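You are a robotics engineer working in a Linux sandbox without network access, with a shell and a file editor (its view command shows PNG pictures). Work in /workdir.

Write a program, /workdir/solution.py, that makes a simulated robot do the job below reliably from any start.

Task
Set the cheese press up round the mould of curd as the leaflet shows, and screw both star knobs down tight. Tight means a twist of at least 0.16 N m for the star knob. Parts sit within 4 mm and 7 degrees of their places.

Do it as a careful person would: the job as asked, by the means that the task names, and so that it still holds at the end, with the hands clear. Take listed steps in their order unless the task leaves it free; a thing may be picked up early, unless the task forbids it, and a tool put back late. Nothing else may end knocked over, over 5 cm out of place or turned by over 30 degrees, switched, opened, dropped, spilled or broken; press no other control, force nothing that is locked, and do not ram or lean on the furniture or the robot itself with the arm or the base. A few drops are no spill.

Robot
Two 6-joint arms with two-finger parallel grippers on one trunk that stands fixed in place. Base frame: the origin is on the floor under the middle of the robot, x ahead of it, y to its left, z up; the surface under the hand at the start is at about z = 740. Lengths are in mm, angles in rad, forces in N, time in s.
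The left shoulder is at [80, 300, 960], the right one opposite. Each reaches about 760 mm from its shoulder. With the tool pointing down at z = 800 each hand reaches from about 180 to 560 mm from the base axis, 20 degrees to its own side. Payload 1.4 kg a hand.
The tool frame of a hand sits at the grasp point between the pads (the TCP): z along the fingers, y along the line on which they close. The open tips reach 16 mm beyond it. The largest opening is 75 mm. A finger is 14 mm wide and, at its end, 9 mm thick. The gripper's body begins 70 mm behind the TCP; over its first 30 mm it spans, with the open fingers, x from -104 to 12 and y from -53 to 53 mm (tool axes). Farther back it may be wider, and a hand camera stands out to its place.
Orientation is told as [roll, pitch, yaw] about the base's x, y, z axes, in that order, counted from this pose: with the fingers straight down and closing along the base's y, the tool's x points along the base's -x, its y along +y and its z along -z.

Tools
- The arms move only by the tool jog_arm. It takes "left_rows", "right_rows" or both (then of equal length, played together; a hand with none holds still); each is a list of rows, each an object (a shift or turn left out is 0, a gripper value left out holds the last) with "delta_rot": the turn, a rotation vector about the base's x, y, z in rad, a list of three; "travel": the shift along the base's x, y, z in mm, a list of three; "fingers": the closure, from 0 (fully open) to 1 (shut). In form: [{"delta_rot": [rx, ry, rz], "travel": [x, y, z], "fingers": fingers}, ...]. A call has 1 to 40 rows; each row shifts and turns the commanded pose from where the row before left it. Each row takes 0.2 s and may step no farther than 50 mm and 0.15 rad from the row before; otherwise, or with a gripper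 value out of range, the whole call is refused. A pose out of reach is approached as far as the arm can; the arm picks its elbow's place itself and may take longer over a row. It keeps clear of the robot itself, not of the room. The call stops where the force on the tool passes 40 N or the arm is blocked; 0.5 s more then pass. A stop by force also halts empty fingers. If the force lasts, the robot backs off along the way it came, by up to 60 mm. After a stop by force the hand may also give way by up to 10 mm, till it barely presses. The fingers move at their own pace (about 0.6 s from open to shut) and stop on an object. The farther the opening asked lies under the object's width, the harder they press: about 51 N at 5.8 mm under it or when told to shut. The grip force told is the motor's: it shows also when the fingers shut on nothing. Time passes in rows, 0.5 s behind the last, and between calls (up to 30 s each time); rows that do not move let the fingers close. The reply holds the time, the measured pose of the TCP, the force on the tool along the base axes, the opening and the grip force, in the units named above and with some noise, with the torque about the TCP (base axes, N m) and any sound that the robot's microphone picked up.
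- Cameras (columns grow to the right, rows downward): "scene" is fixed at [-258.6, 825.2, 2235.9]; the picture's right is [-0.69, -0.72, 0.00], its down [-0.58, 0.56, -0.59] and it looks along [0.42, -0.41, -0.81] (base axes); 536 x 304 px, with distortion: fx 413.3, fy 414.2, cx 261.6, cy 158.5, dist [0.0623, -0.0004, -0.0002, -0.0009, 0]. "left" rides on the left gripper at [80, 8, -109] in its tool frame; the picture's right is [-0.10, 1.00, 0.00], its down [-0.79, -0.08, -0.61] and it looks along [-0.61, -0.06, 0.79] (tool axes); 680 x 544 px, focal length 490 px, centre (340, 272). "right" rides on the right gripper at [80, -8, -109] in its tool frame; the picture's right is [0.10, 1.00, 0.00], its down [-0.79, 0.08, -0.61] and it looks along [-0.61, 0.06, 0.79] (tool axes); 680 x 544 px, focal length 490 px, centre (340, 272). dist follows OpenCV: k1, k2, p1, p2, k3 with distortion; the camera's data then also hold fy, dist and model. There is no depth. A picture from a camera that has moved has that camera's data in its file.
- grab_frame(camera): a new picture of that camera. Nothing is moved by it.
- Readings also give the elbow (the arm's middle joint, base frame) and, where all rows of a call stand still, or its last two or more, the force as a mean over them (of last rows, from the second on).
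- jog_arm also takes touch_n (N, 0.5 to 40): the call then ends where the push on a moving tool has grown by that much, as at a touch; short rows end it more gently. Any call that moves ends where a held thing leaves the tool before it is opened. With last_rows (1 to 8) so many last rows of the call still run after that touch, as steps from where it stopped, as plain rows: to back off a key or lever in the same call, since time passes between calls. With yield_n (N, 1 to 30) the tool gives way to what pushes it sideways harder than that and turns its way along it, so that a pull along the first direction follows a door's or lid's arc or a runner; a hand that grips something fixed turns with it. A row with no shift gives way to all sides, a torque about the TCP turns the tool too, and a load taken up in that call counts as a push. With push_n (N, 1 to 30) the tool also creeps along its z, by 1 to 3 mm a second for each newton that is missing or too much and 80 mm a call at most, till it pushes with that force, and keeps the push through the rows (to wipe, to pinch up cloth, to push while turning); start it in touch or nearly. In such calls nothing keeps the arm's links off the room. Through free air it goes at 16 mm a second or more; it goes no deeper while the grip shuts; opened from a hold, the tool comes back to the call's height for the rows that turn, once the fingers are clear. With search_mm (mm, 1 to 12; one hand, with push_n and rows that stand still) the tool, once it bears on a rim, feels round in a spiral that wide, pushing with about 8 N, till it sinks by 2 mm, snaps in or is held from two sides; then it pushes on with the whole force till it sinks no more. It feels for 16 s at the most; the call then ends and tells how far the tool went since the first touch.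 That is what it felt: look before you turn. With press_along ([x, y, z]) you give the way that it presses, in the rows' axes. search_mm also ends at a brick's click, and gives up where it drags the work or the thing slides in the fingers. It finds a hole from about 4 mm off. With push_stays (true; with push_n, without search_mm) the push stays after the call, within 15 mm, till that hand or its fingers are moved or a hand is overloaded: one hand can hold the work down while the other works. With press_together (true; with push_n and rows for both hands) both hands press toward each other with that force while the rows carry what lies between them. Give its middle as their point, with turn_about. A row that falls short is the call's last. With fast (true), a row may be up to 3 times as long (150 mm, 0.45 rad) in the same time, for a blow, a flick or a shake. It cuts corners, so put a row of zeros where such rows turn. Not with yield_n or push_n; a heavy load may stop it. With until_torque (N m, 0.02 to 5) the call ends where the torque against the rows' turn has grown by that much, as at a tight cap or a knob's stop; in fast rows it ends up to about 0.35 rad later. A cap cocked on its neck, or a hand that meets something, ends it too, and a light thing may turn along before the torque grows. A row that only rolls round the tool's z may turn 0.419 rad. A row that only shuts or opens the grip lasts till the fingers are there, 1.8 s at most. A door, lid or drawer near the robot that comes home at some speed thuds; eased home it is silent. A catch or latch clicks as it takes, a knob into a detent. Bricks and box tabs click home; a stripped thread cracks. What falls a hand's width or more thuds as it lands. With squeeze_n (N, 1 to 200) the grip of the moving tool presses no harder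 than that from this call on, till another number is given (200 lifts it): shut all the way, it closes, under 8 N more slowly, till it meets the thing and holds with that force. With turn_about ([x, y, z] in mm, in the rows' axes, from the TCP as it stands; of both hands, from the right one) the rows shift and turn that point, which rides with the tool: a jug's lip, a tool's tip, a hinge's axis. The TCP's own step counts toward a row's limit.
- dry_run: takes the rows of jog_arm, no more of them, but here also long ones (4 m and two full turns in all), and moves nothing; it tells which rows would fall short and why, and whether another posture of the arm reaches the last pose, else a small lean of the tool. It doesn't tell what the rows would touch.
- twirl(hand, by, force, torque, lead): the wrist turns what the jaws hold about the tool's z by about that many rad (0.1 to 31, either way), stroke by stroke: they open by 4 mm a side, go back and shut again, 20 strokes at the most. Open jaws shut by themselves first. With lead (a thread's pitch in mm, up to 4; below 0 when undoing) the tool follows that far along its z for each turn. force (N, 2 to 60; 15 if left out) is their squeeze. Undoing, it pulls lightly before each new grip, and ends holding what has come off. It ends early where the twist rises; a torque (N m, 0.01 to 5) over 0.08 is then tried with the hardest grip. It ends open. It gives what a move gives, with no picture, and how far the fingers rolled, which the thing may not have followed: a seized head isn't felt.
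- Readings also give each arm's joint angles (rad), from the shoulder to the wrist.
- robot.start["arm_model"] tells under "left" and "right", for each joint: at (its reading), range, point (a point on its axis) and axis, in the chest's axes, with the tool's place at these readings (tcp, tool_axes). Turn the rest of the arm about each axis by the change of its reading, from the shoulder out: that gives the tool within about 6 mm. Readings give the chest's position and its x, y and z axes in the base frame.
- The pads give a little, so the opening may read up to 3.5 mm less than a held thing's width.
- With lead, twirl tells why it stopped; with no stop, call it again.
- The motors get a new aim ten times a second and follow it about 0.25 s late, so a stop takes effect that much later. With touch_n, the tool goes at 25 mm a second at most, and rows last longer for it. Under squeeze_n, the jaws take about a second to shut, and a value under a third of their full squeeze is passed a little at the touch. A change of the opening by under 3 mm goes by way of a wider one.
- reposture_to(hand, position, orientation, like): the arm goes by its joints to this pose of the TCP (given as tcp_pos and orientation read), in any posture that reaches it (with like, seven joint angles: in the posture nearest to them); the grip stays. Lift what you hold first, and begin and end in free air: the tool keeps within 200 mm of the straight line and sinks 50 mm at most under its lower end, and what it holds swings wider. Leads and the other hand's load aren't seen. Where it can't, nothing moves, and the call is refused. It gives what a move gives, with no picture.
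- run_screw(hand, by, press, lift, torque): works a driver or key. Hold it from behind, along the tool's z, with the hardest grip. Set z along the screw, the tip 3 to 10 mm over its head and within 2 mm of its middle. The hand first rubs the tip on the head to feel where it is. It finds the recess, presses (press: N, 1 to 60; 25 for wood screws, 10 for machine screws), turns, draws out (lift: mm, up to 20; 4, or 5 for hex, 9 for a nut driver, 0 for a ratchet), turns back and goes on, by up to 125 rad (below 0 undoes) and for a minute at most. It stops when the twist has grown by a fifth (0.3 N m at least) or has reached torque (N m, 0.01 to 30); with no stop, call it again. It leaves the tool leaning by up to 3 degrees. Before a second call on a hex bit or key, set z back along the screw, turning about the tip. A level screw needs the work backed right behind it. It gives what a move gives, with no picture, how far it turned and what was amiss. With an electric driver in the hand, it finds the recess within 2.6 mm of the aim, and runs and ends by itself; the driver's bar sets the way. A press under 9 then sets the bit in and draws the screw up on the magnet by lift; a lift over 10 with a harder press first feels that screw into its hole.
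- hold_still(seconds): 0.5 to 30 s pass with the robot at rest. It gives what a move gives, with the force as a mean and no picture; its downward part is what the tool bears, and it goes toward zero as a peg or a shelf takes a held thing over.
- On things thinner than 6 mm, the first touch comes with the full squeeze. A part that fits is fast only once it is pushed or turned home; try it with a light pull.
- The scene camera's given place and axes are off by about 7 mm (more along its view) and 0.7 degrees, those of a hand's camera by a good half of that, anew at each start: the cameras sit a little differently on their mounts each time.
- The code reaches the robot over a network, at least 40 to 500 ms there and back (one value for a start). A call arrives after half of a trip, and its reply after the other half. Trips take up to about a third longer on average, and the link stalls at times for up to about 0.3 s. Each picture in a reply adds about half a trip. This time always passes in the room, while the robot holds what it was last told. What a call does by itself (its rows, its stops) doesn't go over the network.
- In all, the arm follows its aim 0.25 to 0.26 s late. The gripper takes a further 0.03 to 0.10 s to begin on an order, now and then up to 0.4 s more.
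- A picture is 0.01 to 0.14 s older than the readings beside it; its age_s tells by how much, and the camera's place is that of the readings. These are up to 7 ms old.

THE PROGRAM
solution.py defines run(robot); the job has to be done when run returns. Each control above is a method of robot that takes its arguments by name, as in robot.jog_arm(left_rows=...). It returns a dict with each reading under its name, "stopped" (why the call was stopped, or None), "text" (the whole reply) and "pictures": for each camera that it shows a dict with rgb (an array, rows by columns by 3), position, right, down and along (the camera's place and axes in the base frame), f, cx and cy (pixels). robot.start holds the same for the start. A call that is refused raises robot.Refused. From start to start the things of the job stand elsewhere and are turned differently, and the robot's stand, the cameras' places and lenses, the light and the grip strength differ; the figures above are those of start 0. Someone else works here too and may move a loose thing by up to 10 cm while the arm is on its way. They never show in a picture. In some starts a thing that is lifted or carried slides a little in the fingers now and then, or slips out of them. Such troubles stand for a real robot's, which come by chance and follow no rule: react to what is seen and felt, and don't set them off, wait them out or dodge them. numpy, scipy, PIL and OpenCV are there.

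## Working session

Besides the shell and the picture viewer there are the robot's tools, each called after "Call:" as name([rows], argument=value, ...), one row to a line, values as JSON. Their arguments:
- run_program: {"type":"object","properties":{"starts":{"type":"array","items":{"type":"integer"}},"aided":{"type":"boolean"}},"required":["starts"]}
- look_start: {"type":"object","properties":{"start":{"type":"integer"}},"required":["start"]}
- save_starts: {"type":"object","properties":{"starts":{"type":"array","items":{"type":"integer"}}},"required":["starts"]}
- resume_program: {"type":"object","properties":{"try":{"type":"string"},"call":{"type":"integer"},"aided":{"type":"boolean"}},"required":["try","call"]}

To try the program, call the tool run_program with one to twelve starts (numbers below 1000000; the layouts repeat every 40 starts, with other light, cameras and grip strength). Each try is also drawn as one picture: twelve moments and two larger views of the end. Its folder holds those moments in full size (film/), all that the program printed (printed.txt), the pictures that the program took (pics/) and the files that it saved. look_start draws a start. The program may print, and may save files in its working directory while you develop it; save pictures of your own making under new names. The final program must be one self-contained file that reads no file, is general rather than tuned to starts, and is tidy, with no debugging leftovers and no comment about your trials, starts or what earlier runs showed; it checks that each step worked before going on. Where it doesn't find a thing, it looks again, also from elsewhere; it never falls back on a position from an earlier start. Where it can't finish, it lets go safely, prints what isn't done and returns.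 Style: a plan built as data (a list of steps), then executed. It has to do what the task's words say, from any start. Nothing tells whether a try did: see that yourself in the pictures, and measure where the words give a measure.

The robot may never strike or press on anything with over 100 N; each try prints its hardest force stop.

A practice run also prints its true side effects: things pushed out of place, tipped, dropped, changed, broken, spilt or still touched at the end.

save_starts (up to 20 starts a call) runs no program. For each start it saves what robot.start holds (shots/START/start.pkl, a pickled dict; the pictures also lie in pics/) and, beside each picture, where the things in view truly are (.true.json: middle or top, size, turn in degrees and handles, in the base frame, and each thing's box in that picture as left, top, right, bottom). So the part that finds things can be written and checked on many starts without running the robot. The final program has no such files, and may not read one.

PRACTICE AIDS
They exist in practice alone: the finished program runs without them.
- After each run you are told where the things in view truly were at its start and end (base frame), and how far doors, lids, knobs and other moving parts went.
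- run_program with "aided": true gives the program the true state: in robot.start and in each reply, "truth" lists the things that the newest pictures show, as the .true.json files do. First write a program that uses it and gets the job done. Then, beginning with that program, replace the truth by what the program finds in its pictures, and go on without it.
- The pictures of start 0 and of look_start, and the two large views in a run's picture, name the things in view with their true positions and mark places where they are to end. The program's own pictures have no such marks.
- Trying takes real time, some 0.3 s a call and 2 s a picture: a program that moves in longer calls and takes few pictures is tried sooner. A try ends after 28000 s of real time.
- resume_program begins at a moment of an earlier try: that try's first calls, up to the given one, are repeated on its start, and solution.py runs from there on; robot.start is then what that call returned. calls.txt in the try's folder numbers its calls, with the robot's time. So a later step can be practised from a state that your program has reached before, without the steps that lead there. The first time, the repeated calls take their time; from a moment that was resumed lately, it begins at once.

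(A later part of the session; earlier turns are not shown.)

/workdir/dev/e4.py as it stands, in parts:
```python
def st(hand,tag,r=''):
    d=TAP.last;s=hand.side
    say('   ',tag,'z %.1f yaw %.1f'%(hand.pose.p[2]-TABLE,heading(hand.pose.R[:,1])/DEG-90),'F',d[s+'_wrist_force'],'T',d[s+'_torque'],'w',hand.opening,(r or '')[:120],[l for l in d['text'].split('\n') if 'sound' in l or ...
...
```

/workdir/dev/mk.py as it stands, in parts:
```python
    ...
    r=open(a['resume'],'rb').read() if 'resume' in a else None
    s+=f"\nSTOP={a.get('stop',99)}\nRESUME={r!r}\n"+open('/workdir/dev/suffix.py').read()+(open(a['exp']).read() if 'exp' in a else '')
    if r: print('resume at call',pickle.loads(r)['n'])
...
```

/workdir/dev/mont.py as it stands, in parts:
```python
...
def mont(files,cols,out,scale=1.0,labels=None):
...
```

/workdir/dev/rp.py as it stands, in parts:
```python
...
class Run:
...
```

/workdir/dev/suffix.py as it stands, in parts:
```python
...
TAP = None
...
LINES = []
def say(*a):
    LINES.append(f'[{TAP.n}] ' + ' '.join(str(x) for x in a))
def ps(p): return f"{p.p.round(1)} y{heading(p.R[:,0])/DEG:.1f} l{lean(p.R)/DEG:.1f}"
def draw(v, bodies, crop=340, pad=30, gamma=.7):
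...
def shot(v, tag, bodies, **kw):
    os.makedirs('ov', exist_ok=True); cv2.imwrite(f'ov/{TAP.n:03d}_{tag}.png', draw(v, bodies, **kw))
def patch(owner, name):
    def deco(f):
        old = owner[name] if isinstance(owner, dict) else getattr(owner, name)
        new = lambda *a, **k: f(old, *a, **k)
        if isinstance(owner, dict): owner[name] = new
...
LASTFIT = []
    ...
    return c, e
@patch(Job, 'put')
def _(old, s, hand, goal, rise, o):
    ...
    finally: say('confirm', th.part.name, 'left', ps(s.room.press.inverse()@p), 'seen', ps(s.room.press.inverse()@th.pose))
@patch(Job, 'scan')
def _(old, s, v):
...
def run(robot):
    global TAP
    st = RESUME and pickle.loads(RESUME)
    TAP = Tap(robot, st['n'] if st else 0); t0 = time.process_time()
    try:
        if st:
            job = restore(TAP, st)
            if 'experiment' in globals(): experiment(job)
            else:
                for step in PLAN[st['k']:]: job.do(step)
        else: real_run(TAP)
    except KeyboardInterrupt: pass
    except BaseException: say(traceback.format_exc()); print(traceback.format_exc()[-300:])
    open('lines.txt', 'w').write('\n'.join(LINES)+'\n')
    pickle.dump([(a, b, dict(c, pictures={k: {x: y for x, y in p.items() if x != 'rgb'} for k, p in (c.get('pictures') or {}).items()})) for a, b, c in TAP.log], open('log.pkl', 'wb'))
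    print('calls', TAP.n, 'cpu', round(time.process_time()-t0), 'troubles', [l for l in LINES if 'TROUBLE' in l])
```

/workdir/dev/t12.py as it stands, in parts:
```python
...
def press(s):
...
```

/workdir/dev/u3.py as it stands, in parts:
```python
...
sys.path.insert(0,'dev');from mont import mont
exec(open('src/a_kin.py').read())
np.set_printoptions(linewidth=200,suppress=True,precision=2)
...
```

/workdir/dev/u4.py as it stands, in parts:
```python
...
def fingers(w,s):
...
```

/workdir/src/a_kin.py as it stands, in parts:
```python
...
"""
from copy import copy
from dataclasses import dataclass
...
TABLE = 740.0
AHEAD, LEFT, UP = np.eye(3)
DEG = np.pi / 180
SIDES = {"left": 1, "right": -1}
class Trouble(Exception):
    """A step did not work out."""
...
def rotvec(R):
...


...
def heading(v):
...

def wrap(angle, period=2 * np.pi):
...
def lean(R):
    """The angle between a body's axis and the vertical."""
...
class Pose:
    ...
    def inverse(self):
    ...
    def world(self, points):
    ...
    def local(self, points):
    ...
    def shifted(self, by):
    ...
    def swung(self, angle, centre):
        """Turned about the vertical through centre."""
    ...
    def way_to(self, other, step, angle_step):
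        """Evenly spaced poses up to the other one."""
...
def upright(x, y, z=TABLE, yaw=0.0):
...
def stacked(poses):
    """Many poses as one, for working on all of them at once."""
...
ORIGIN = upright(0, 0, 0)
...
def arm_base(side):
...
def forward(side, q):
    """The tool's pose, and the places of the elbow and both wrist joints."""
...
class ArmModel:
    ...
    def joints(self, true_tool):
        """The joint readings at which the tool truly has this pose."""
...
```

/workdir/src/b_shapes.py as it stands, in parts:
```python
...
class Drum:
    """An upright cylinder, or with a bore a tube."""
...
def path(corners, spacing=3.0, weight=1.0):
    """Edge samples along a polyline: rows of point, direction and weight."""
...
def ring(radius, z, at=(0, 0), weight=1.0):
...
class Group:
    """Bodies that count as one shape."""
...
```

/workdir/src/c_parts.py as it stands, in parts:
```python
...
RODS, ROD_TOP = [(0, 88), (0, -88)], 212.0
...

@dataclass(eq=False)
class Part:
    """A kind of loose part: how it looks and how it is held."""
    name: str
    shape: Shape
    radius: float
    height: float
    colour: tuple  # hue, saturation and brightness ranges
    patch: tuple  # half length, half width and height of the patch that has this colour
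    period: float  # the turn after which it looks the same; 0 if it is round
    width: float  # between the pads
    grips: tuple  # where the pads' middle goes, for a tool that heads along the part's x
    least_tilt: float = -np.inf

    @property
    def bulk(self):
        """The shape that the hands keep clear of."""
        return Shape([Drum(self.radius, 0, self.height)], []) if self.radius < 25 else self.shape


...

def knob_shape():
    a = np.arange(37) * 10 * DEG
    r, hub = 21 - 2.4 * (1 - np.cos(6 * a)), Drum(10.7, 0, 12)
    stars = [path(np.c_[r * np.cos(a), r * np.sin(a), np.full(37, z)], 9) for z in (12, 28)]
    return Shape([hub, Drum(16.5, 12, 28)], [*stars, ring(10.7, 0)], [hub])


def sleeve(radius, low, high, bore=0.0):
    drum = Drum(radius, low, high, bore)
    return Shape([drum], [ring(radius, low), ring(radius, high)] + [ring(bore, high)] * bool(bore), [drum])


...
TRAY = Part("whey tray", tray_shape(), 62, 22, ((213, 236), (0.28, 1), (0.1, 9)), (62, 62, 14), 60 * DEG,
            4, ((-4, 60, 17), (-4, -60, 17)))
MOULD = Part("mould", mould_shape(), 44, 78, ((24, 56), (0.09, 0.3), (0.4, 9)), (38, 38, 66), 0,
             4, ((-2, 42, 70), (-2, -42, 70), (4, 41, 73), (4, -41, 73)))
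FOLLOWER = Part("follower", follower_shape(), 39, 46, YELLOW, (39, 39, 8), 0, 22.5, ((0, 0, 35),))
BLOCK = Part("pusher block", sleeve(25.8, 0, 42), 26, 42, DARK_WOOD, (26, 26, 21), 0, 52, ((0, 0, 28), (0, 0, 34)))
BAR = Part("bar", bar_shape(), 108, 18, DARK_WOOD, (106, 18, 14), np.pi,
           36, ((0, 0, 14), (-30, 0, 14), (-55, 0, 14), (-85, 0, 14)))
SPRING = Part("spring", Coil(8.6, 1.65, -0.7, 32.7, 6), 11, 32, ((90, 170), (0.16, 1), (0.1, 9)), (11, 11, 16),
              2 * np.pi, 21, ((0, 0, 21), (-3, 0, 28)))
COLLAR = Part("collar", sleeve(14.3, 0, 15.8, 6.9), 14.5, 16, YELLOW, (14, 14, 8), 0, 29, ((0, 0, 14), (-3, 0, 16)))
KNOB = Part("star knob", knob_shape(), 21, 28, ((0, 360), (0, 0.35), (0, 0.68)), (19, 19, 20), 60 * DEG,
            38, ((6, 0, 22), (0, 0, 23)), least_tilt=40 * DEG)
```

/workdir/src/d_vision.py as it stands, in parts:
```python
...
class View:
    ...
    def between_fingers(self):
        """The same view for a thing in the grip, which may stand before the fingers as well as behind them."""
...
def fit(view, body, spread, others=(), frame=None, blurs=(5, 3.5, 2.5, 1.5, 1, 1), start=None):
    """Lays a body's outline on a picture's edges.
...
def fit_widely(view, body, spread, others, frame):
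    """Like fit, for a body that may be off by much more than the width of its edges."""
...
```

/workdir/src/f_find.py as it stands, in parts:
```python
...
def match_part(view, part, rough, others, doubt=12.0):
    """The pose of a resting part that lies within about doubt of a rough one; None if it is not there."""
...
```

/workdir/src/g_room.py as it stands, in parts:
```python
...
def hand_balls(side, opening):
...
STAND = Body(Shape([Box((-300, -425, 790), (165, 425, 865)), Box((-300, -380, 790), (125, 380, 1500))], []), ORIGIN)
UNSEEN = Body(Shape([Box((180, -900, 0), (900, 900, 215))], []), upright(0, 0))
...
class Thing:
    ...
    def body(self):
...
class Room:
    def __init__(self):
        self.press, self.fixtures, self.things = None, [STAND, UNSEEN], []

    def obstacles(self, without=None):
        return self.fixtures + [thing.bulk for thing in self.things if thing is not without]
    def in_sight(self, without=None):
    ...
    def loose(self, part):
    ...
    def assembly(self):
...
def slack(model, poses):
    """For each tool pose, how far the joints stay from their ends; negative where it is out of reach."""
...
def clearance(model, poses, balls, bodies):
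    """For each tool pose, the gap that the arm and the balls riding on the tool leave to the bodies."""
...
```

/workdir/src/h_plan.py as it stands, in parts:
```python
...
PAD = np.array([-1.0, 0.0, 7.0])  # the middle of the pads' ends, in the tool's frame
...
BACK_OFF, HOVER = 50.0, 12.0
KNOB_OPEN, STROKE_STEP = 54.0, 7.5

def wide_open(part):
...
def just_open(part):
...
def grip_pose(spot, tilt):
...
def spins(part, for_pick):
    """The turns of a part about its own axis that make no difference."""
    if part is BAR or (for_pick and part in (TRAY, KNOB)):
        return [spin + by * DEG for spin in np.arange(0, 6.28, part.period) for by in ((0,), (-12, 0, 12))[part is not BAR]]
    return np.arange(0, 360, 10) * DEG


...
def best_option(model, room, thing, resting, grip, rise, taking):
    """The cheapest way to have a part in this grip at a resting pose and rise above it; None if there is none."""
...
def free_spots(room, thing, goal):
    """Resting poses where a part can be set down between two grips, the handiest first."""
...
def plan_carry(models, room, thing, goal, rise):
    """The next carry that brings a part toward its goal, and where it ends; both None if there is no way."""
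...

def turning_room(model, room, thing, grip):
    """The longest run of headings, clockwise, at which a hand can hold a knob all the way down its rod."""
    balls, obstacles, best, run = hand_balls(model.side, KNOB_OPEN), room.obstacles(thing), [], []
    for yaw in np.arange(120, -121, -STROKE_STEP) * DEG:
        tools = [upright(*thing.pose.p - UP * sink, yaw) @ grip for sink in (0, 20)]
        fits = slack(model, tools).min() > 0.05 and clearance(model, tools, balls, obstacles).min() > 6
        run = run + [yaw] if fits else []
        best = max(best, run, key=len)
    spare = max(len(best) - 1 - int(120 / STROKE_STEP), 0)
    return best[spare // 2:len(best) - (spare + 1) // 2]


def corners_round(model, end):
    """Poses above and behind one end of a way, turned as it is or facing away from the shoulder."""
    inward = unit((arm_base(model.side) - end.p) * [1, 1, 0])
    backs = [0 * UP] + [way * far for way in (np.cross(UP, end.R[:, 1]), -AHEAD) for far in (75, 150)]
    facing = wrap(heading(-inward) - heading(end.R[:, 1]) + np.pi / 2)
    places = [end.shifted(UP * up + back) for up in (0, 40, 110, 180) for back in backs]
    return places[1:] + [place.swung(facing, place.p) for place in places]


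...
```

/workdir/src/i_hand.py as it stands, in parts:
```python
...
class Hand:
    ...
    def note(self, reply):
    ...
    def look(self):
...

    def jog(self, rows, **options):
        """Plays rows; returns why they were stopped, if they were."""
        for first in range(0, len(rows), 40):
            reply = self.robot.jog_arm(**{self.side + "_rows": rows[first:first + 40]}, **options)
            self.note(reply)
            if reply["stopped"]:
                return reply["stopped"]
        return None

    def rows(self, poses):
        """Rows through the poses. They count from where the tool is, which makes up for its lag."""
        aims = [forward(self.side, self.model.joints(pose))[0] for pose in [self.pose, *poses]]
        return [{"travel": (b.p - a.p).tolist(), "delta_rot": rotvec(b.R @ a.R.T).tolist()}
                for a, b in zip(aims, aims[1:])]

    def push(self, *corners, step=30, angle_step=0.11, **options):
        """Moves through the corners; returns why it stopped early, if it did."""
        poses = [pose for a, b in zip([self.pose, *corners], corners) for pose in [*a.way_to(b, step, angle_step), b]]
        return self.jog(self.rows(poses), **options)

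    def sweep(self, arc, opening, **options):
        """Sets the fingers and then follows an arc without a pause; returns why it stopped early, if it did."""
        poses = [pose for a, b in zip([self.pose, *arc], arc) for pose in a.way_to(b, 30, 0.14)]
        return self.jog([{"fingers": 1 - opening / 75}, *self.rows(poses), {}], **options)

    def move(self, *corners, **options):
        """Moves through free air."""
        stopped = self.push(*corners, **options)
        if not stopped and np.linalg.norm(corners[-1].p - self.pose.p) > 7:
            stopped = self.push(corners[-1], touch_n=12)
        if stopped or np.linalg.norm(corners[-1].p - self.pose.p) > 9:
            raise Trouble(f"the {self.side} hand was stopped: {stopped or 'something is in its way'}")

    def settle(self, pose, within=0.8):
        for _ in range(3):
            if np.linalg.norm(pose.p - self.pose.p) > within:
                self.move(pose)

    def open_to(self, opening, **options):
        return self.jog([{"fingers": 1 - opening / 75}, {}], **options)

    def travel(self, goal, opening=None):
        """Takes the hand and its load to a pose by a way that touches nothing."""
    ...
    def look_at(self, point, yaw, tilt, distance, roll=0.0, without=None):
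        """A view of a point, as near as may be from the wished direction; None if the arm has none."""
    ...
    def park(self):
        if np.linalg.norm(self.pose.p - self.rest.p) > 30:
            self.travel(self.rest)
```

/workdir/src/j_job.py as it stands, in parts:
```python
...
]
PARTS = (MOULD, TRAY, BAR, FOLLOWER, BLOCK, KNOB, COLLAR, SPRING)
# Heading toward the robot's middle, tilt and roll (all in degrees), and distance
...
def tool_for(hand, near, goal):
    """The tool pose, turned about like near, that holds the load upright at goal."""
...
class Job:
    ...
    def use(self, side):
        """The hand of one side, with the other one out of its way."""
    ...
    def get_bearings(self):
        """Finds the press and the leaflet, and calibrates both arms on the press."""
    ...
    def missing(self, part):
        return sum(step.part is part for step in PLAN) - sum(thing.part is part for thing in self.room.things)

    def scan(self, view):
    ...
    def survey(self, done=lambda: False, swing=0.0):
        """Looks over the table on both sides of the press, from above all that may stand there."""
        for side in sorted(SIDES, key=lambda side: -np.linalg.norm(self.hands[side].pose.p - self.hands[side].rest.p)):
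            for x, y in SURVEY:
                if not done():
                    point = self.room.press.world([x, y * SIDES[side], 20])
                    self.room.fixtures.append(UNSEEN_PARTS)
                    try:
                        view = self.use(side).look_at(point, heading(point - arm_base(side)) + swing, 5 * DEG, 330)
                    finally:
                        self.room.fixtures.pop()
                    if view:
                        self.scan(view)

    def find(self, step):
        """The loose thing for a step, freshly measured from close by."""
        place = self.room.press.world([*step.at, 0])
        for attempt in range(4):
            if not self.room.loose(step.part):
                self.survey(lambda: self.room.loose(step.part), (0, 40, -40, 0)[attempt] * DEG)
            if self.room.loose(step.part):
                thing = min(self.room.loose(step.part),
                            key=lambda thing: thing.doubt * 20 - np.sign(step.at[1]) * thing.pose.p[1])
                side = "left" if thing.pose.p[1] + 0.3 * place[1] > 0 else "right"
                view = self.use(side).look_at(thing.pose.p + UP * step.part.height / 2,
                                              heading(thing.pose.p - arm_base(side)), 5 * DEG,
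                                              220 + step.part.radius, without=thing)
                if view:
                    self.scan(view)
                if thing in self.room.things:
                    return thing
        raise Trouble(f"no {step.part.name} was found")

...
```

```bash
cd /workdir && export OMP_NUM_THREADS=1; python - <<'E'
s=open('src/b_shapes.py').read()
s=s.replace('''@dataclass
class Body:''','''class Star(Shape):
    """A head with six lobes on a hub."""

    def __init__(self, radius, hub, low, high):
        a = np.arange(37) * 10 * DEG
        self.rim = (radius - 2.4 * (1 - np.cos(6 * a)))[:, None] * np.c_[np.cos(a), np.sin(a)]
        self.low, self.high, hub = low, high, Drum(hub, 0, low)
        lobes = [Drum(4.6, low, high, at=at * (1 - 5 / radius)) for at in self.rim[:-1:6]]
        rims = [path(np.c_[self.rim, np.full(37, z)], 9) for z in (low, high)]
        super().__init__([hub, Drum(radius - 5, low, high), *lobes], [*rims, ring(hub.radius, 0)], [hub])

    def edges(self, eye):
        bearings = wrap(heading((self.rim - eye[:2]).T) - heading(-eye))
        sides = self.rim[[bearings.argmin(), bearings.argmax()]]
        return np.vstack([super().edges(eye)] + [path([(*at, self.low), (*at, self.high)], 2) for at in sides])


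@dataclass
class Body:''')
open('src/b_shapes.py','w').write(s)
s=open('src/c_parts.py').read()
a=s.index("def knob_shape");b=s.index("def sleeve");s=s[:a]+s[b:]
s=s.replace("knob_shape()","Star(21, 10.7, 12, 28)").replace("((6, 0, 22), (0, 0, 23))","((4, 0, 19), (0, 0, 23))").replace(", (19, 19, 20), 60 * DEG,\n            38,",", (19, 19, 20),\n            60 * DEG, 38,")
s=s.replace("    least_tilt: float = -np.inf\n","    least_tilt: float = -np.inf  # of the tool that brings it to its place\n")
open('src/c_parts.py','w').write(s)

s=open('src/h_plan.py').read()
a=s.index("def turning_room(");b=s.index("def corners_round(")
s=s[:a]+'''def turning_room(model, obstacles, place, grip):
    """The longest run of headings, clockwise, at which a hand can hold a knob at the top of its rod."""
    yaws = np.arange(120, -121, -7.5) * DEG
    tools = [upright(*place + UP * lift, yaw) @ grip for yaw in yaws for lift in (20, 0, -12)]
    fits = (slack(model, tools) > 0.04) & (clearance(model, tools, hand_balls(model.side, KNOB_OPEN), obstacles) > 6)
    best, run = [], []
    for yaw, fit_here in zip(yaws, fits.reshape(-1, 3).all(1)):
        run = run + [yaw] if fit_here else []
        best = max(best, run, key=len)
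    return best


def plan_strokes(models, room, knob):
    """The side, grip and headings for the longest strokes that turn a knob by a whole number of lobes."""
    obstacles = [body for body in room.obstacles(knob) if body.shape is not COLLAR.bulk]
    plans = []
    for side, tilt in product(SIDES, np.array([47, 53, 42, 60, 35, 68]) * DEG):
        grip = grip_pose(STROKE_GRIP, tilt)
        yaws = turning_room(models[side], obstacles, knob.pose.p, grip)
        count = max(count for count in (0, 9, 17) if count <= len(yaws))
        plans.append((count, side, grip, yaws[(len(yaws) - count) // 2:][:count]))
    return max(plans, key=lambda plan: plan[0])[1:]


'''+s[b:]
s=s.replace("KNOB_OPEN, STROKE_STEP = 54.0, 7.5","KNOB_OPEN, STROKE_GRIP = 56.0, (6, 0, 15)")
s=s.replace("obstacles = [body for body in room.obstacles(knob) if body.shape is not COLLAR.bulk]\n    plans = []","obstacles, plans = room.obstacles(knob), []")
s=s.replace('''        return [spin + by * DEG for spin in np.arange(0, 6.28, part.period) for by in ((0,), (-12, 0, 12))[part is not BAR]]
''','''        leeway = (0,) if part is BAR else (-12, 0, 12)
        return [spin + by * DEG for spin in np.arange(0, 6.28, part.period) for by in leeway]
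''')
open('src/h_plan.py','w').write(s)

s=open('src/i_hand.py').read()
a=s.index("    def jog(");b=s.index("    def open_to(")
s=s[:a]+'''    def jog(self, rows, **options):
        """Plays rows; returns why they were stopped, if they were."""
        for first in range(0, len(rows), 40):
            reply = self.robot.jog_arm(**{self.side + "_rows": rows[first:first + 40]}, **options)
            self.note(reply)
            if self.load and (self.opening < 0.4 * self.load.part.width or "left the tool" in (reply["stopped"] or "")):
                self.lose_load()
            if reply["stopped"]:
                return reply["stopped"]
        return None

    def lose_load(self):
        thing, self.load = self.load, None
        self.room.things.remove(thing)
        self.room.lost[thing.part] = (self.pose @ self.held).p * [1, 1, 0] + UP * TABLE
        raise Trouble(f"the {thing.part.name} slipped out of the {self.side} hand")

    def rows(self, poses, since=None):
        """Rows through the poses. They count from where the tool is, which makes up for its lag, or from since."""
        aims = forward(self.side, self.model.joints(stacked([since or self.pose, *poses])))[0]
        return [{"travel": (aims.p[k + 1] - aims.p[k]).tolist(), "delta_rot": rotvec(aims.R[k + 1] @ aims.R[k].T).tolist()}
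                for k in range(len(poses))]

    def push(self, *corners, step=30, **options):
        """Moves through the corners; returns why it stopped early, if it did."""
        poses = [pose for a, b in zip([self.pose, *corners], corners) for pose in [*a.way_to(b, step, 0.11), b]]
        return self.jog(self.rows(poses), **options)

    def sweep(self, arc, opening, pace=0.14, **options):
        """Sets the fingers and follows an arc from its first pose on; returns why it stopped early, if it did."""
        poses = [pose for a, b in zip(arc, arc[1:]) for pose in a.way_to(b, 30, pace)]
        return self.jog([{"fingers": 1 - opening / 75}, *self.rows(poses, arc[0]), {}], **options)

    def off(self, pose):
        return np.linalg.norm(pose.p - self.pose.p)

    def move(self, *corners, **options):
        """Moves through free air."""
        stopped = self.push(*corners, **options)
        if not stopped and self.off(corners[-1]) > 7:
            self.push(corners[-1], touch_n=14)
        if stopped or self.off(corners[-1]) > 10:
            raise Trouble(f"the {self.side} hand was stopped: {stopped or 'something is in its way'}")

    def settle(self, pose, within):
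        for _ in range(2):
            if self.off(pose) > within:
                self.move(pose)

'''+s[b:]
s=s.replace("np.linalg.norm(self.pose.p - self.rest.p) > 30","self.off(self.rest) > 30")
open('src/i_hand.py','w').write(s)
s=open('src/g_room.py').read()
s=s.replace("[STAND, UNSEEN], []\n","[STAND, UNSEEN], []\n        self.lost = {}  # for each kind of part that was dropped, the spot on the table under which that happened\n")
open('src/g_room.py','w').write(s)

s=open('src/j_job.py').read()
a=s.index("@dataclass\nclass Step");b=s.index("PARTS = (")
s=s[:a]+'''def rod_name(at):
    return {0: "", 1: " on the left rod", -1: " on the right rod"}[np.sign(at[1])]


@dataclass
class Fit:
    """A step that brings one part to its place, given in the press's frame."""
    part: Part
    seat: float  # the height of its underside when it is home
    entry: float  # the height from which on it is guided
    at: tuple = (0, 0)
    on: Part = None  # the part that centres it, if that is not the press itself
    yaw: float = 0.0

    def __str__(self):
        return f"fit the {self.part.name}{rod_name(self.at)}"

    def attempt(self, job):
        return job.bring(self)


@dataclass
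class Tighten:
    """A step that screws one knob down."""
    at: tuple
    seat: float = 199.5
    pitch: float = 2.1
    torque: float = 0.3

    def __str__(self):
        return f"tighten the knob{rod_name(self.at)}"

    def attempt(self, job):
        return job.screw_down(self)


PLAN = [
    Fit(TRAY, seat=22, entry=36),
    Fit(MOULD, seat=27, entry=45, on=TRAY),
    Fit(FOLLOWER, seat=80, entry=105, on=MOULD),
    Fit(BLOCK, seat=91, entry=126, on=FOLLOWER),
    Fit(BAR, seat=133, entry=ROD_TOP, yaw=90 * DEG),
    *[Fit(SPRING, seat=151, entry=ROD_TOP, at=at) for at in RODS],
    *[Fit(COLLAR, seat=183, entry=ROD_TOP, at=at) for at in RODS],
    *[Fit(KNOB, seat=209, entry=ROD_TOP + 1, at=at) for at in RODS],
    *[Tighten(at) for at in RODS],
]
'''+s[b:]
s=s.replace("return sum(step.part is part for step in PLAN) - sum(thing.part is part for thing in self.room.things)","wanted = sum(isinstance(step, Fit) and step.part is part for step in PLAN)\n        return wanted - sum(thing.part is part for thing in self.room.things)")
s=s.replace("key=lambda side: -np.linalg.norm(self.hands[side].pose.p - self.hands[side].rest.p)","key=lambda side: -self.hands[side].off(self.hands[side].rest)")
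a=s.index("    def find(")
s=s[:a]+'''    def look_closely(self, point, distance, without=None):
        side = "left" if point[1] + 0.3 * self.room.press.p[1] > 0 else "right"
        view = self.use(side).look_at(point, heading(point - arm_base(side)), 5 * DEG, distance, without=without)
        if view:
            self.scan(view)

    def find(self, step):
        """The loose thing for a step, freshly measured from close by."""
        part, room = step.part, self.room
        if part in room.lost:
            self.look_closely(room.lost.pop(part), 320)
        for swing in (0, 40, -40, 0):
            if not room.loose(part):
                self.survey(lambda: room.loose(part), swing * DEG)
            if room.loose(part):
                thing = min(room.loose(part), key=lambda thing: thing.doubt * 20 - np.sign(step.at[1]) * thing.pose.p[1])
                if thing.pose.p[2] < TABLE + 10:
                    self.look_closely(thing.pose.p + UP * part.height / 2, 220 + part.radius, thing)
                if thing in room.things:
                    return thing
        raise Trouble(f"no {part.name} was found")

    # ---- measuring at close range

    def sight_load(self, hand, view):
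        """Measures how the load sits in the fingers, where it may have slid or swung; tells whether it was seen."""
        part, others = hand.load.part, self.room.in_sight(hand.load)
        pose, frame, matches = view.tool @ hand.held, Pose(view.tool.world(PAD), view.tool.R), []
        for drop, shift, swing in ((0, 4, 0.06), (10, 10, 0.2)):
            spread = np.array([shift, 1, shift, 0.03, swing, 0.03])
            matches.append(fit_widely(view, Body(part.shape, pose.shifted(-UP * drop)), spread, others, frame))
            if matches[-1].score > 0.6:
                break
        best = max(matches, key=lambda match: match.score - 0.06 * (match is not matches[0]))
        if best.score > 0.4:
            hand.held = view.tool.inverse() @ best.pose
        return best.score > 0.4

    def sight_assembly(self, view, before=()):
        """How the press appears to be moved in a view, which is how far the arm's model is off there."""
        match = fit(view, Body(Group(self.room.assembly()), ORIGIN), [1.5, 1.5, 1.5, 0.005, 0.005, 0.005], before,
                    view.camera, blurs=(6, 4, 2.5, 1.5, 1, 1))
        return match.pose if match.score > 0.35 else ORIGIN

    def sight_placed(self, view, thing, guesses):
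        """The pose in the room of a thing that is at or near one of the guessed poses; None if it is not seen."""
        part, spread = thing.part, [2.5, 2.5, 3, 0.03, 0.03, 0.1 if thing.part.period else 1e-3]
        shift = self.sight_assembly(view, [Body(part.shape, guesses[0])])
        bodies = [Body(part.shape, shift @ guess) for guess in guesses]
        others = [Body(body.shape, shift @ body.pose) for body in self.room.in_sight(thing)]
        best = max((fit(view, body, spread, others) for body in bodies), key=lambda match: match.merit)
        return shift.inverse() @ best.pose if best.score > 0.4 and best.samples > 30 else None

    # ---- handling things

    def take(self, hand, thing, option):
        """Grips a thing and lifts it a little; tells whether it sits well in the fingers."""
        part, planned = thing.part, thing.pose
        hand.travel(option.tool.shifted(option.way_out), wide_open(part))
        for doubt in (7, 3):
            pose = match_part(hand.look().between_fingers(), part, thing.pose, self.room.in_sight(thing), doubt)
            if not pose or np.linalg.norm(pose.p - thing.pose.p) > 9:
                hand.move(option.tool.shifted(option.way_out))
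                self.room.lost[part] = thing.pose.p
                raise Trouble(f"the {part.name} is not where it was")
            thing.pose, tool = pose, option.tool.shifted(pose.p - planned.p)
            if 0 < part.period <= np.pi:
                tool = tool.swung(wrap(rotvec(pose.R @ planned.R.T)[2], part.period), pose.p)
            if hand.off(tool) > 20:
                hand.move(tool.shifted(0.7 * option.way_out), tool, step=10)
            else:
                hand.settle(tool, 1.6)
        hand.open_to(0, squeeze_n=200)
        if not 0.4 * part.width < hand.opening < part.width + 6:
            hand.open_to(wide_open(part))
            hand.move(option.tool.shifted(option.way_out))
            raise Trouble(f"the fingers missed the {part.name}")
        hand.load, hand.held = thing, hand.pose.inverse() @ thing.pose
        gripped = hand.held.local(PAD)
        hand.push(hand.pose.shifted(UP * 27), step=10)
        return self.sight_load(hand, hand.look().between_fingers()) and hand.held.local(PAD)[2] - gripped[2] < 7

    def lower(self, hand, near, goal, rise):
        """Lines the load up over goal by sight and lowers it by rise; returns the height at which it is held up."""
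        for height in (6, 3):
            view = hand.look().between_fingers()
            self.sight_load(hand, view)
            load = Body(hand.load.part.shape, view.tool @ hand.held)
            tool = tool_for(hand, near, self.sight_assembly(view, [load]) @ goal)
            if load.pose.p[2] < goal.p[2] + rise + 2:
                hand.move(hand.pose.shifted(UP * (goal.p[2] + rise + HOVER - load.pose.p[2])))
            hand.move(tool.shifted(UP * (rise + height)))
        hand.move(tool.shifted(UP * (rise + 1)))
        for force in (8, 12):
            if hand.pose.p[2] - tool.p[2] > 2.5:
                hand.push(tool.shifted(-UP * 12), step=4, touch_n=force)
        return hand.pose.p[2] - tool.p[2]

    def feel_for_fit(self, hand):
        """Rubs a load that rests on a rim round till it sinks in; returns how far it sank."""
        before = hand.pose.p[2]
        hand.jog([{}] * 3, push_n=8, press_along=[0, 0, -1], search_mm=5)
        return before - hand.pose.p[2]

    def let_go(self, hand, way_out):
        thing, hand.load = hand.load, None
        thing.pose = hand.pose @ hand.held
        hand.open_to(KNOB_OPEN if thing.part is KNOB else just_open(thing.part))
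        hand.move(hand.pose.shifted(way_out), step=12)

    def option_for(self, hand, goal, rise):
        """The best way to leave the load at goal, as it now sits in the fingers."""
        return best_option(hand.model, self.room, hand.load, goal, hand.held.inverse(), rise + HOVER, False)

    def set_down(self, hand, spot, option):
        """Leaves the load at a spot where it stands freely."""
        hand.travel(tool_for(hand, option.tool, spot).shifted(UP * 16))
        self.sight_load(hand, hand.look().between_fingers())
        tool = tool_for(hand, option.tool, spot)
        hand.move(tool.shifted(UP * 8))
        for force in (7, 10):
            if hand.pose.p[2] - tool.p[2] > 2.5:
                hand.push(tool.shifted(-UP * 12), step=4, touch_n=force)
        self.let_go(hand, option.way_out)

    def insert(self, hand, goal, rise, option):
        """Lowers the load into its place and lets go of it."""
        near, slides_home = option.tool, rise > 25 and hand.load.part in (BAR, SPRING, COLLAR)
        enough = rise - 8 if slides_home else 4.5
        hand.travel(tool_for(hand, near, goal).shifted(UP * (rise + HOVER)))
        for attempt in range(3):
            left = self.lower(hand, near, goal, rise)
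            if left < enough or (attempt and left - self.feel_for_fit(hand) < enough):
                return self.let_go(hand, option.way_out)
            hand.move(tool_for(hand, near, goal).shifted(UP * (rise + HOVER)), step=10)
        raise Trouble(f"the {hand.load.part.name} does not go in")

    def start_thread(self, hand, goal, rise, option):
        """Sets a knob on its rod, gives it a first turn and lets go once a light pull shows that it has caught."""
        near = tool_for(hand, option.tool, goal)
        facing = heading(near.R[:, 1]) - np.pi / 2
        grip = upright(*goal.p, facing).inverse() @ near
        yaws = turning_room(hand.model, self.room.obstacles(hand.load), goal.p, grip)
        if len(yaws) < 5:
            raise Trouble(f"the {hand.side} hand has no room to turn the knob")
        arc = [upright(*goal.p, yaw) @ grip for yaw in yaws[max(len(yaws) // 2 - 5, 0):][:11]]
        for attempt in range(4):
            hand.travel(tool_for(hand, arc[0], goal).shifted(UP * (rise + HOVER)))
            if self.lower(hand, arc[0], goal, rise) > 1.5 and attempt:
                self.feel_for_fit(hand)
            start, axis = hand.pose, (hand.pose @ hand.held).p
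            hand.sweep([start] + [start.swung(-k * 7.5 * DEG, axis).shifted(-UP * 4) for k in range(len(arc))], 0)
            seated = hand.pose
            hand.push(seated.shifted(UP * 20), step=4, touch_n=7)
            if hand.pose.p[2] - seated.p[2] < 4:
                return self.let_go(hand, -hand.pose.R[:, 2] * 40)
        raise Trouble("the knob does not catch the thread")

    def confirm(self, hand, thing, goal):
        """Looks whether a thing that was let go sits at goal."""
        part, yaw = thing.part, heading(thing.pose.R[:, 0])
        guesses = [upright(*goal.p, yaw + spin) for spin in np.arange(0, 6.28, 0.785 if part is SPRING else 7)]
        guesses += [guesses[0].shifted(UP * 7), thing.pose]
        pose = self.sight_placed(hand.look().between_fingers(), thing, guesses)
        for tilt in (25, 45):
            view = not pose and hand.look_at(goal.p + UP * part.height, heading(goal.p - arm_base(hand.side)),
                                             tilt * DEG, 230, without=thing)
            pose = pose or (view and self.sight_placed(view, thing, guesses))
        if not pose:
            self.room.things.remove(thing)
            self.room.lost[part] = goal.p * [1, 1, 0] + UP * TABLE
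            raise Trouble(f"the {part.name} is not seen in its place")
        thing.pose = pose
        thing.fitted = np.linalg.norm(pose.p - goal.p) < 4.2 and lean(pose.R) < 6 * DEG
        if not thing.fitted:
            raise Trouble(f"the {part.name} does not sit right")

    def goal_of(self, step):
        goal = self.room.press @ upright(*step.at, step.seat, step.yaw)
        for thing in self.room.things:
            if thing.fitted and thing.part is step.on:
                goal.p[:2] = (goal.p[:2] + thing.pose.p[:2]) / 2
        return goal

    def bring(self, step):
        """Carries a part one stage on its way; tells whether it is in its place now."""
        goal, rise, thing = self.goal_of(step), step.entry - step.seat, self.find(step)
        carry, end = plan_carry(self.models, self.room, thing, goal, rise + HOVER)
        if not carry:
            thing.doubt += 3
            raise Trouble(f"no hand can bring the {step.part.name} to its place")
        hand = self.use(carry.side)
        if not self.take(hand, thing, carry.take):
            raise Trouble(f"the {step.part.name} has slid in the fingers")
        if end is not goal:
            self.set_down(hand, end, self.option_for(hand, end, 8) or carry.leave)
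            return False
        option = self.option_for(hand, goal, rise) or carry.leave
        (self.start_thread if step.part is KNOB else self.insert)(hand, goal, rise, option)
        self.confirm(hand, thing, goal)
        return True

    # ---- screwing

    def sight_knob(self, hand, knob):
        """Measures a knob's height on its rod; returns its place as this hand sees it."""
        view = hand.look().between_fingers()
        guesses = [upright(*knob.pose.p - UP * sink, yaw * DEG) for yaw in (0, 15, 30, 45) for sink in (0, 3)]
        knob.fitted = False
        pose = self.sight_placed(view, knob, guesses)
        shift = self.sight_assembly(view, [knob.body])
        knob.fitted = True
        if pose:
            knob.pose = upright(*pose.p, heading(pose.R[:, 0]))
        return shift.world(knob.pose.p)

    def screw_down(self, step):
        """Turns a knob stroke by stroke till it is down on its collar and twice stops the hand with the full torque."""
        seat = self.room.press.world([*step.at, step.seat])
        knob = min((thing for thing in self.room.things if thing.part is KNOB and thing.fitted),
                   key=lambda thing: np.linalg.norm(thing.pose.p - seat))
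        side, grip, yaws = plan_strokes(self.models, self.room, knob)
        if not yaws:
            raise Trouble("no hand has room to turn the knob")
        hand, stalls, advance = self.use(side), 0, step.pitch * (yaws[0] - yaws[-1]) / (2 * np.pi)
        hand.travel(upright(*knob.pose.p + UP * 20, yaws[0]) @ grip, KNOB_OPEN)
        for stroke in range(int(24 / advance)):
            if stroke % 3 == 0 or stalls:
                place = self.sight_knob(hand, knob)
            left = knob.pose.p[2] - seat[2]
            if stalls >= 2 and left < 2:
                hand.move(hand.pose.shifted(UP * 22))
                return True
            arc = [upright(*place, yaw) @ grip for yaw in yaws]
            hand.settle(arc[0], 2.2)
            stopped = hand.sweep(arc, 0, 0.07 if left < 2.5 else 0.14, until_torque=step.torque, squeeze_n=30)
            if stopped:
                turned_to = np.argmin([hand.off(pose) + np.linalg.norm(pose.R - hand.pose.R) * 100 for pose in arc])
                arc = [*arc[:max(turned_to, 1)], hand.pose]
            else:
                place, knob.pose = place - UP * advance, knob.pose.shifted(-UP * min(advance, max(left, 0)))
            stalls = stalls + 1 if stopped and "torque" in stopped else 0
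            hand.sweep(arc[::-1], KNOB_OPEN)
        raise Trouble("the knob does not come tight")

    # ---- the steps

    def put_back(self):
        """Sets whatever a hand still holds down where it came from, or else on a free spot."""
        for hand in self.hands.values():
            if hand.load:
                home = upright(*hand.load.pose.p, heading(hand.load.pose.R[:, 0]))
                for spot in [home, *free_spots(self.room, hand.load, home)]:
                    option = hand.load and self.option_for(hand, spot, 8)
                    if option:
                        with suppress(Trouble):
                            self.set_down(hand, spot, option)

    def do(self, step):
        for _ in range(8):
            try:
                if step.attempt(self):
                    return
            except Trouble as trouble:
                print(f"While trying to {step}: {trouble}.")
                self.put_back()
        raise Trouble(f"it was not possible to {step}")

    def stand_back(self):
        self.put_back()
        for hand in self.hands.values():
            with suppress(Trouble):
                hand.park()


def run(robot):
    job, done = Job(robot), 0
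    try:
        job.get_bearings()
        job.survey()
        for step in PLAN:
            job.do(step)
            done += 1
    except Trouble as trouble:
        print(f"Giving up: {trouble}. Not done: {'; '.join(map(str, PLAN[done:]))}.")
    job.stand_back()
'''
open('src/j_job.py','w').write(s)
s=open('src/a_kin.py').read().replace("from copy import copy","from contextlib import suppress\nfrom copy import copy");open('src/a_kin.py','w').write(s)

s=open('dev/suffix.py').read()
a=s.index("@patch(Job, 'put')");b=s.index("@patch(Job, 'scan')")
s=s[:a]+'''@patch(Hand, 'sweep')
def _(old, s, arc, o, *a, **k):
    r = old(s, arc, o, *a, **k); d = TAP.last
    say('  sweep', s.side[0], 'turn' if o == 0 else 'back', len(arc), 'err', s.pose.p-arc[-1].p, 'yaw %.0f/%.0f' % tuple(wrap(heading(p.R[:,1])-np.pi/2)/DEG for p in (s.pose, arc[-1])), 'F', d[s.side+'_wrist_force'], 'T', d[s.side+'_torque'], 'w', s.opening, (r or '')[:70])
    return r
@patch(Hand, 'note')
def _(old, s, r):
    old(s, r)
    if TAP and 'text' in r:
        for l in r['text'].split('\\n'):
            if l and not l.startswith(('t:', 'left_', 'right_', 'chest', 'stopped')): say('   TEXT', l[:200])
@patch(Job, 'lower')
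def _(old, s, hand, near, goal, rise):
    r = old(s, hand, near, goal, rise); say('lower', hand.load.part.name, f'left {r:.1f} of {rise}'); return r
@patch(Job, 'feel_for_fit')
def _(old, s, hand):
    p = hand.pose; r = old(s, hand); say('FEEL', hand.pose.p-p.p); return r
@patch(Job, 'sight_load')
def _(old, s, hand, v, *a):
    LASTFIT.clear(); h = hand.held; r = old(s, hand, v, *a)
    say(' load', 'shift', hand.held.p-h.p, 'turn', rotvec(hand.held.R@h.R.T)/DEG, f'{max(m.score for m in LASTFIT):.2f}')
    shot(v, 'load', [(Body(hand.load.part.shape, v.tool@hand.held), s.room.in_sight(hand.load))]); return r
@patch(Job, 'sight_assembly')
def _(old, s, v, load=()):
    LASTFIT.clear(); r = old(s, v, load); m = LASTFIT[-1]
    say(' assembly', r.world(v.tool.p)-v.tool.p, f'{m.score:.2f} n{m.samples}')
    shot(v, 'assembly', [(Body(Group(s.room.assembly()), r), load)]+[(b, []) for b in load], crop=560, pad=60); return r
@patch(Job, 'sight_placed')
def _(old, s, v, th, g):
    r = old(s, v, th, g); m = max(LASTFIT[1:], key=lambda m: m.merit)
    say('placed', th.part.name, 'was', ps(s.room.press.inverse()@th.pose), 'seen', r and ps(s.room.press.inverse()@r), f'{m.score:.2f} n{m.samples}')
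    shot(v, 'placed', [(Body(th.part.shape, m.pose), s.room.in_sight(th))], pad=60); return r
'''+s[b:]
s=s.replace("for step in PLAN[st['k']:]: job.do(step)","for step in PLAN[st['k']:]: job.do(step)\n                job.stand_back()")
s=s.replace("[l for l in LINES if 'TROUBLE' in l])","len([l for l in LINES if 'TROUBLE' in l]))")
s=s.replace("def say(*a):\n    LINES.append(f'[{TAP.n}] ' + ' '.join(str(x) for x in a))","def say(*a):\n    LINES.append(f'[{TAP.n}] ' + ' '.join(str(x) for x in a)); open('lines.txt', 'a').write(LINES[-1]+'\\n')")
s=s.replace("    open('lines.txt', 'w').write('\\n'.join(LINES)+'\\n')\n","")
open('dev/suffix.py','w').write(s)
E
cat > dev/y7.py <<'E'
from rp import *
R=Run('013_start17');I=[]
for n in (282,285,290,402,405):
    room=R.room(n);v=R.view(n);v=v if n in(282,402) else v.between_fingers();th=room.loose(KNOB)[0];t0=time.time()
    p=match_part(v,KNOB,th.pose,room.in_sight(th),7);m=fit(v,Body(KNOB.shape,p),[2,2,2,.003,.003,.1],room.in_sight(th));print(n,ps(p),round(m.score,2),time.time()-t0);I.append(draw(v,[Body(KNOB.shape,p)],crop=260))
for n,z in ((308,209),(317,208),(331,206),(352,203),(380,200),(389,200),(456,203)):
    room=R.room(n);v=R.view(n).between_fingers();c=room.press.world([0,88 if n<400 else -88,z])
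    m=max((fit(v,Body(KNOB.shape,upright(*c,y*DEG)),[2.5,2.5,3,.03,.03,.1]) for y in(0,15,30,45)),key=lambda m:m.merit);print(n,ps(room.press.inverse()@m.pose),round(m.score,2));I.append(draw(v,[Body(KNOB.shape,m.pose)],crop=260))
mont(I,6,'dev/m1.png',1,['']*12)
print(R.L[309][2]['text'])
E
python dev/y7.py
```

```text
282 [ 473.2 -137.3  739.9] y9.6 l0.0 0.85 0.7557876110076904
285 [ 473.7 -133.4  739.5] y8.3 l0.0 0.81 0.8290064334869385
290 [ 473.6 -134.3  739.2] y8.1 l0.0 0.73 0.8507170677185059
402 [ 383.5 -170.9  741.4] y35.8 l0.0 0.91 0.7481734752655029
405 [ 385.1 -170.2  740.5] y34.7 l0.0 0.78 0.715735673904419
308 [  0.   89.8 209.3] y44.4 l0.4 0.42
317 [  1.3  88.5 208.4] y-4.8 l0.7 0.82
331 [  1.1  88.3 205.7] y14.7 l0.6 0.78
352 [  0.8  88.7 203.1] y19.0 l0.4 0.75
380 [  0.3  88.6 199.6] y12.9 l0.4 0.76
389 [  0.8  88.8 199.8] y13.0 l0.4 0.74
456 [  0.2 -87.9 204.1] y2.9 l0.3 0.78
t: 729.4
left_tcp_pos: [328.6, 392.4, 1016.2]
left_orientation: [-0.004, -0.419, 0.014]
left_wrist_force: [0.6, -0.6, 1.1]
left_torque: [0.0, -0.02, -0.02]
left_gripper_width: 39.1
left_finger_force: 0.1
left_joint angles: [-0.367, -0.154, 0.0, 1.831, 1.068, 1.426, -0.323]
left_elbow: [40.9, 293.2, 1220.8]
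right_tcp_pos: [443.2, 138.8, 985.5]
right_orientation: [0.106, -0.787, 0.152]
right_wrist_force: [-1.2, -2.8, -0.6]
right_torque: [-0.22, -0.22, 0.12]
right_gripper_width: 40.1
right_finger_force: 21.2
right_joint angles: [0.935, 0.824, 0.0, 0.782, 0.852, 2.007, 0.583]
right_elbow: [188.5, -128.9, 1137.1]
right joints allow a turn about the tool's z of: [1.396, -2.618]
chest position: [0.1, 0.1, 960.1]
chest axes: [[1.0, 0.0, 0.0], [0.0, 1.0, -0.0001], [0.0, 0.0001, 1.0]]
```

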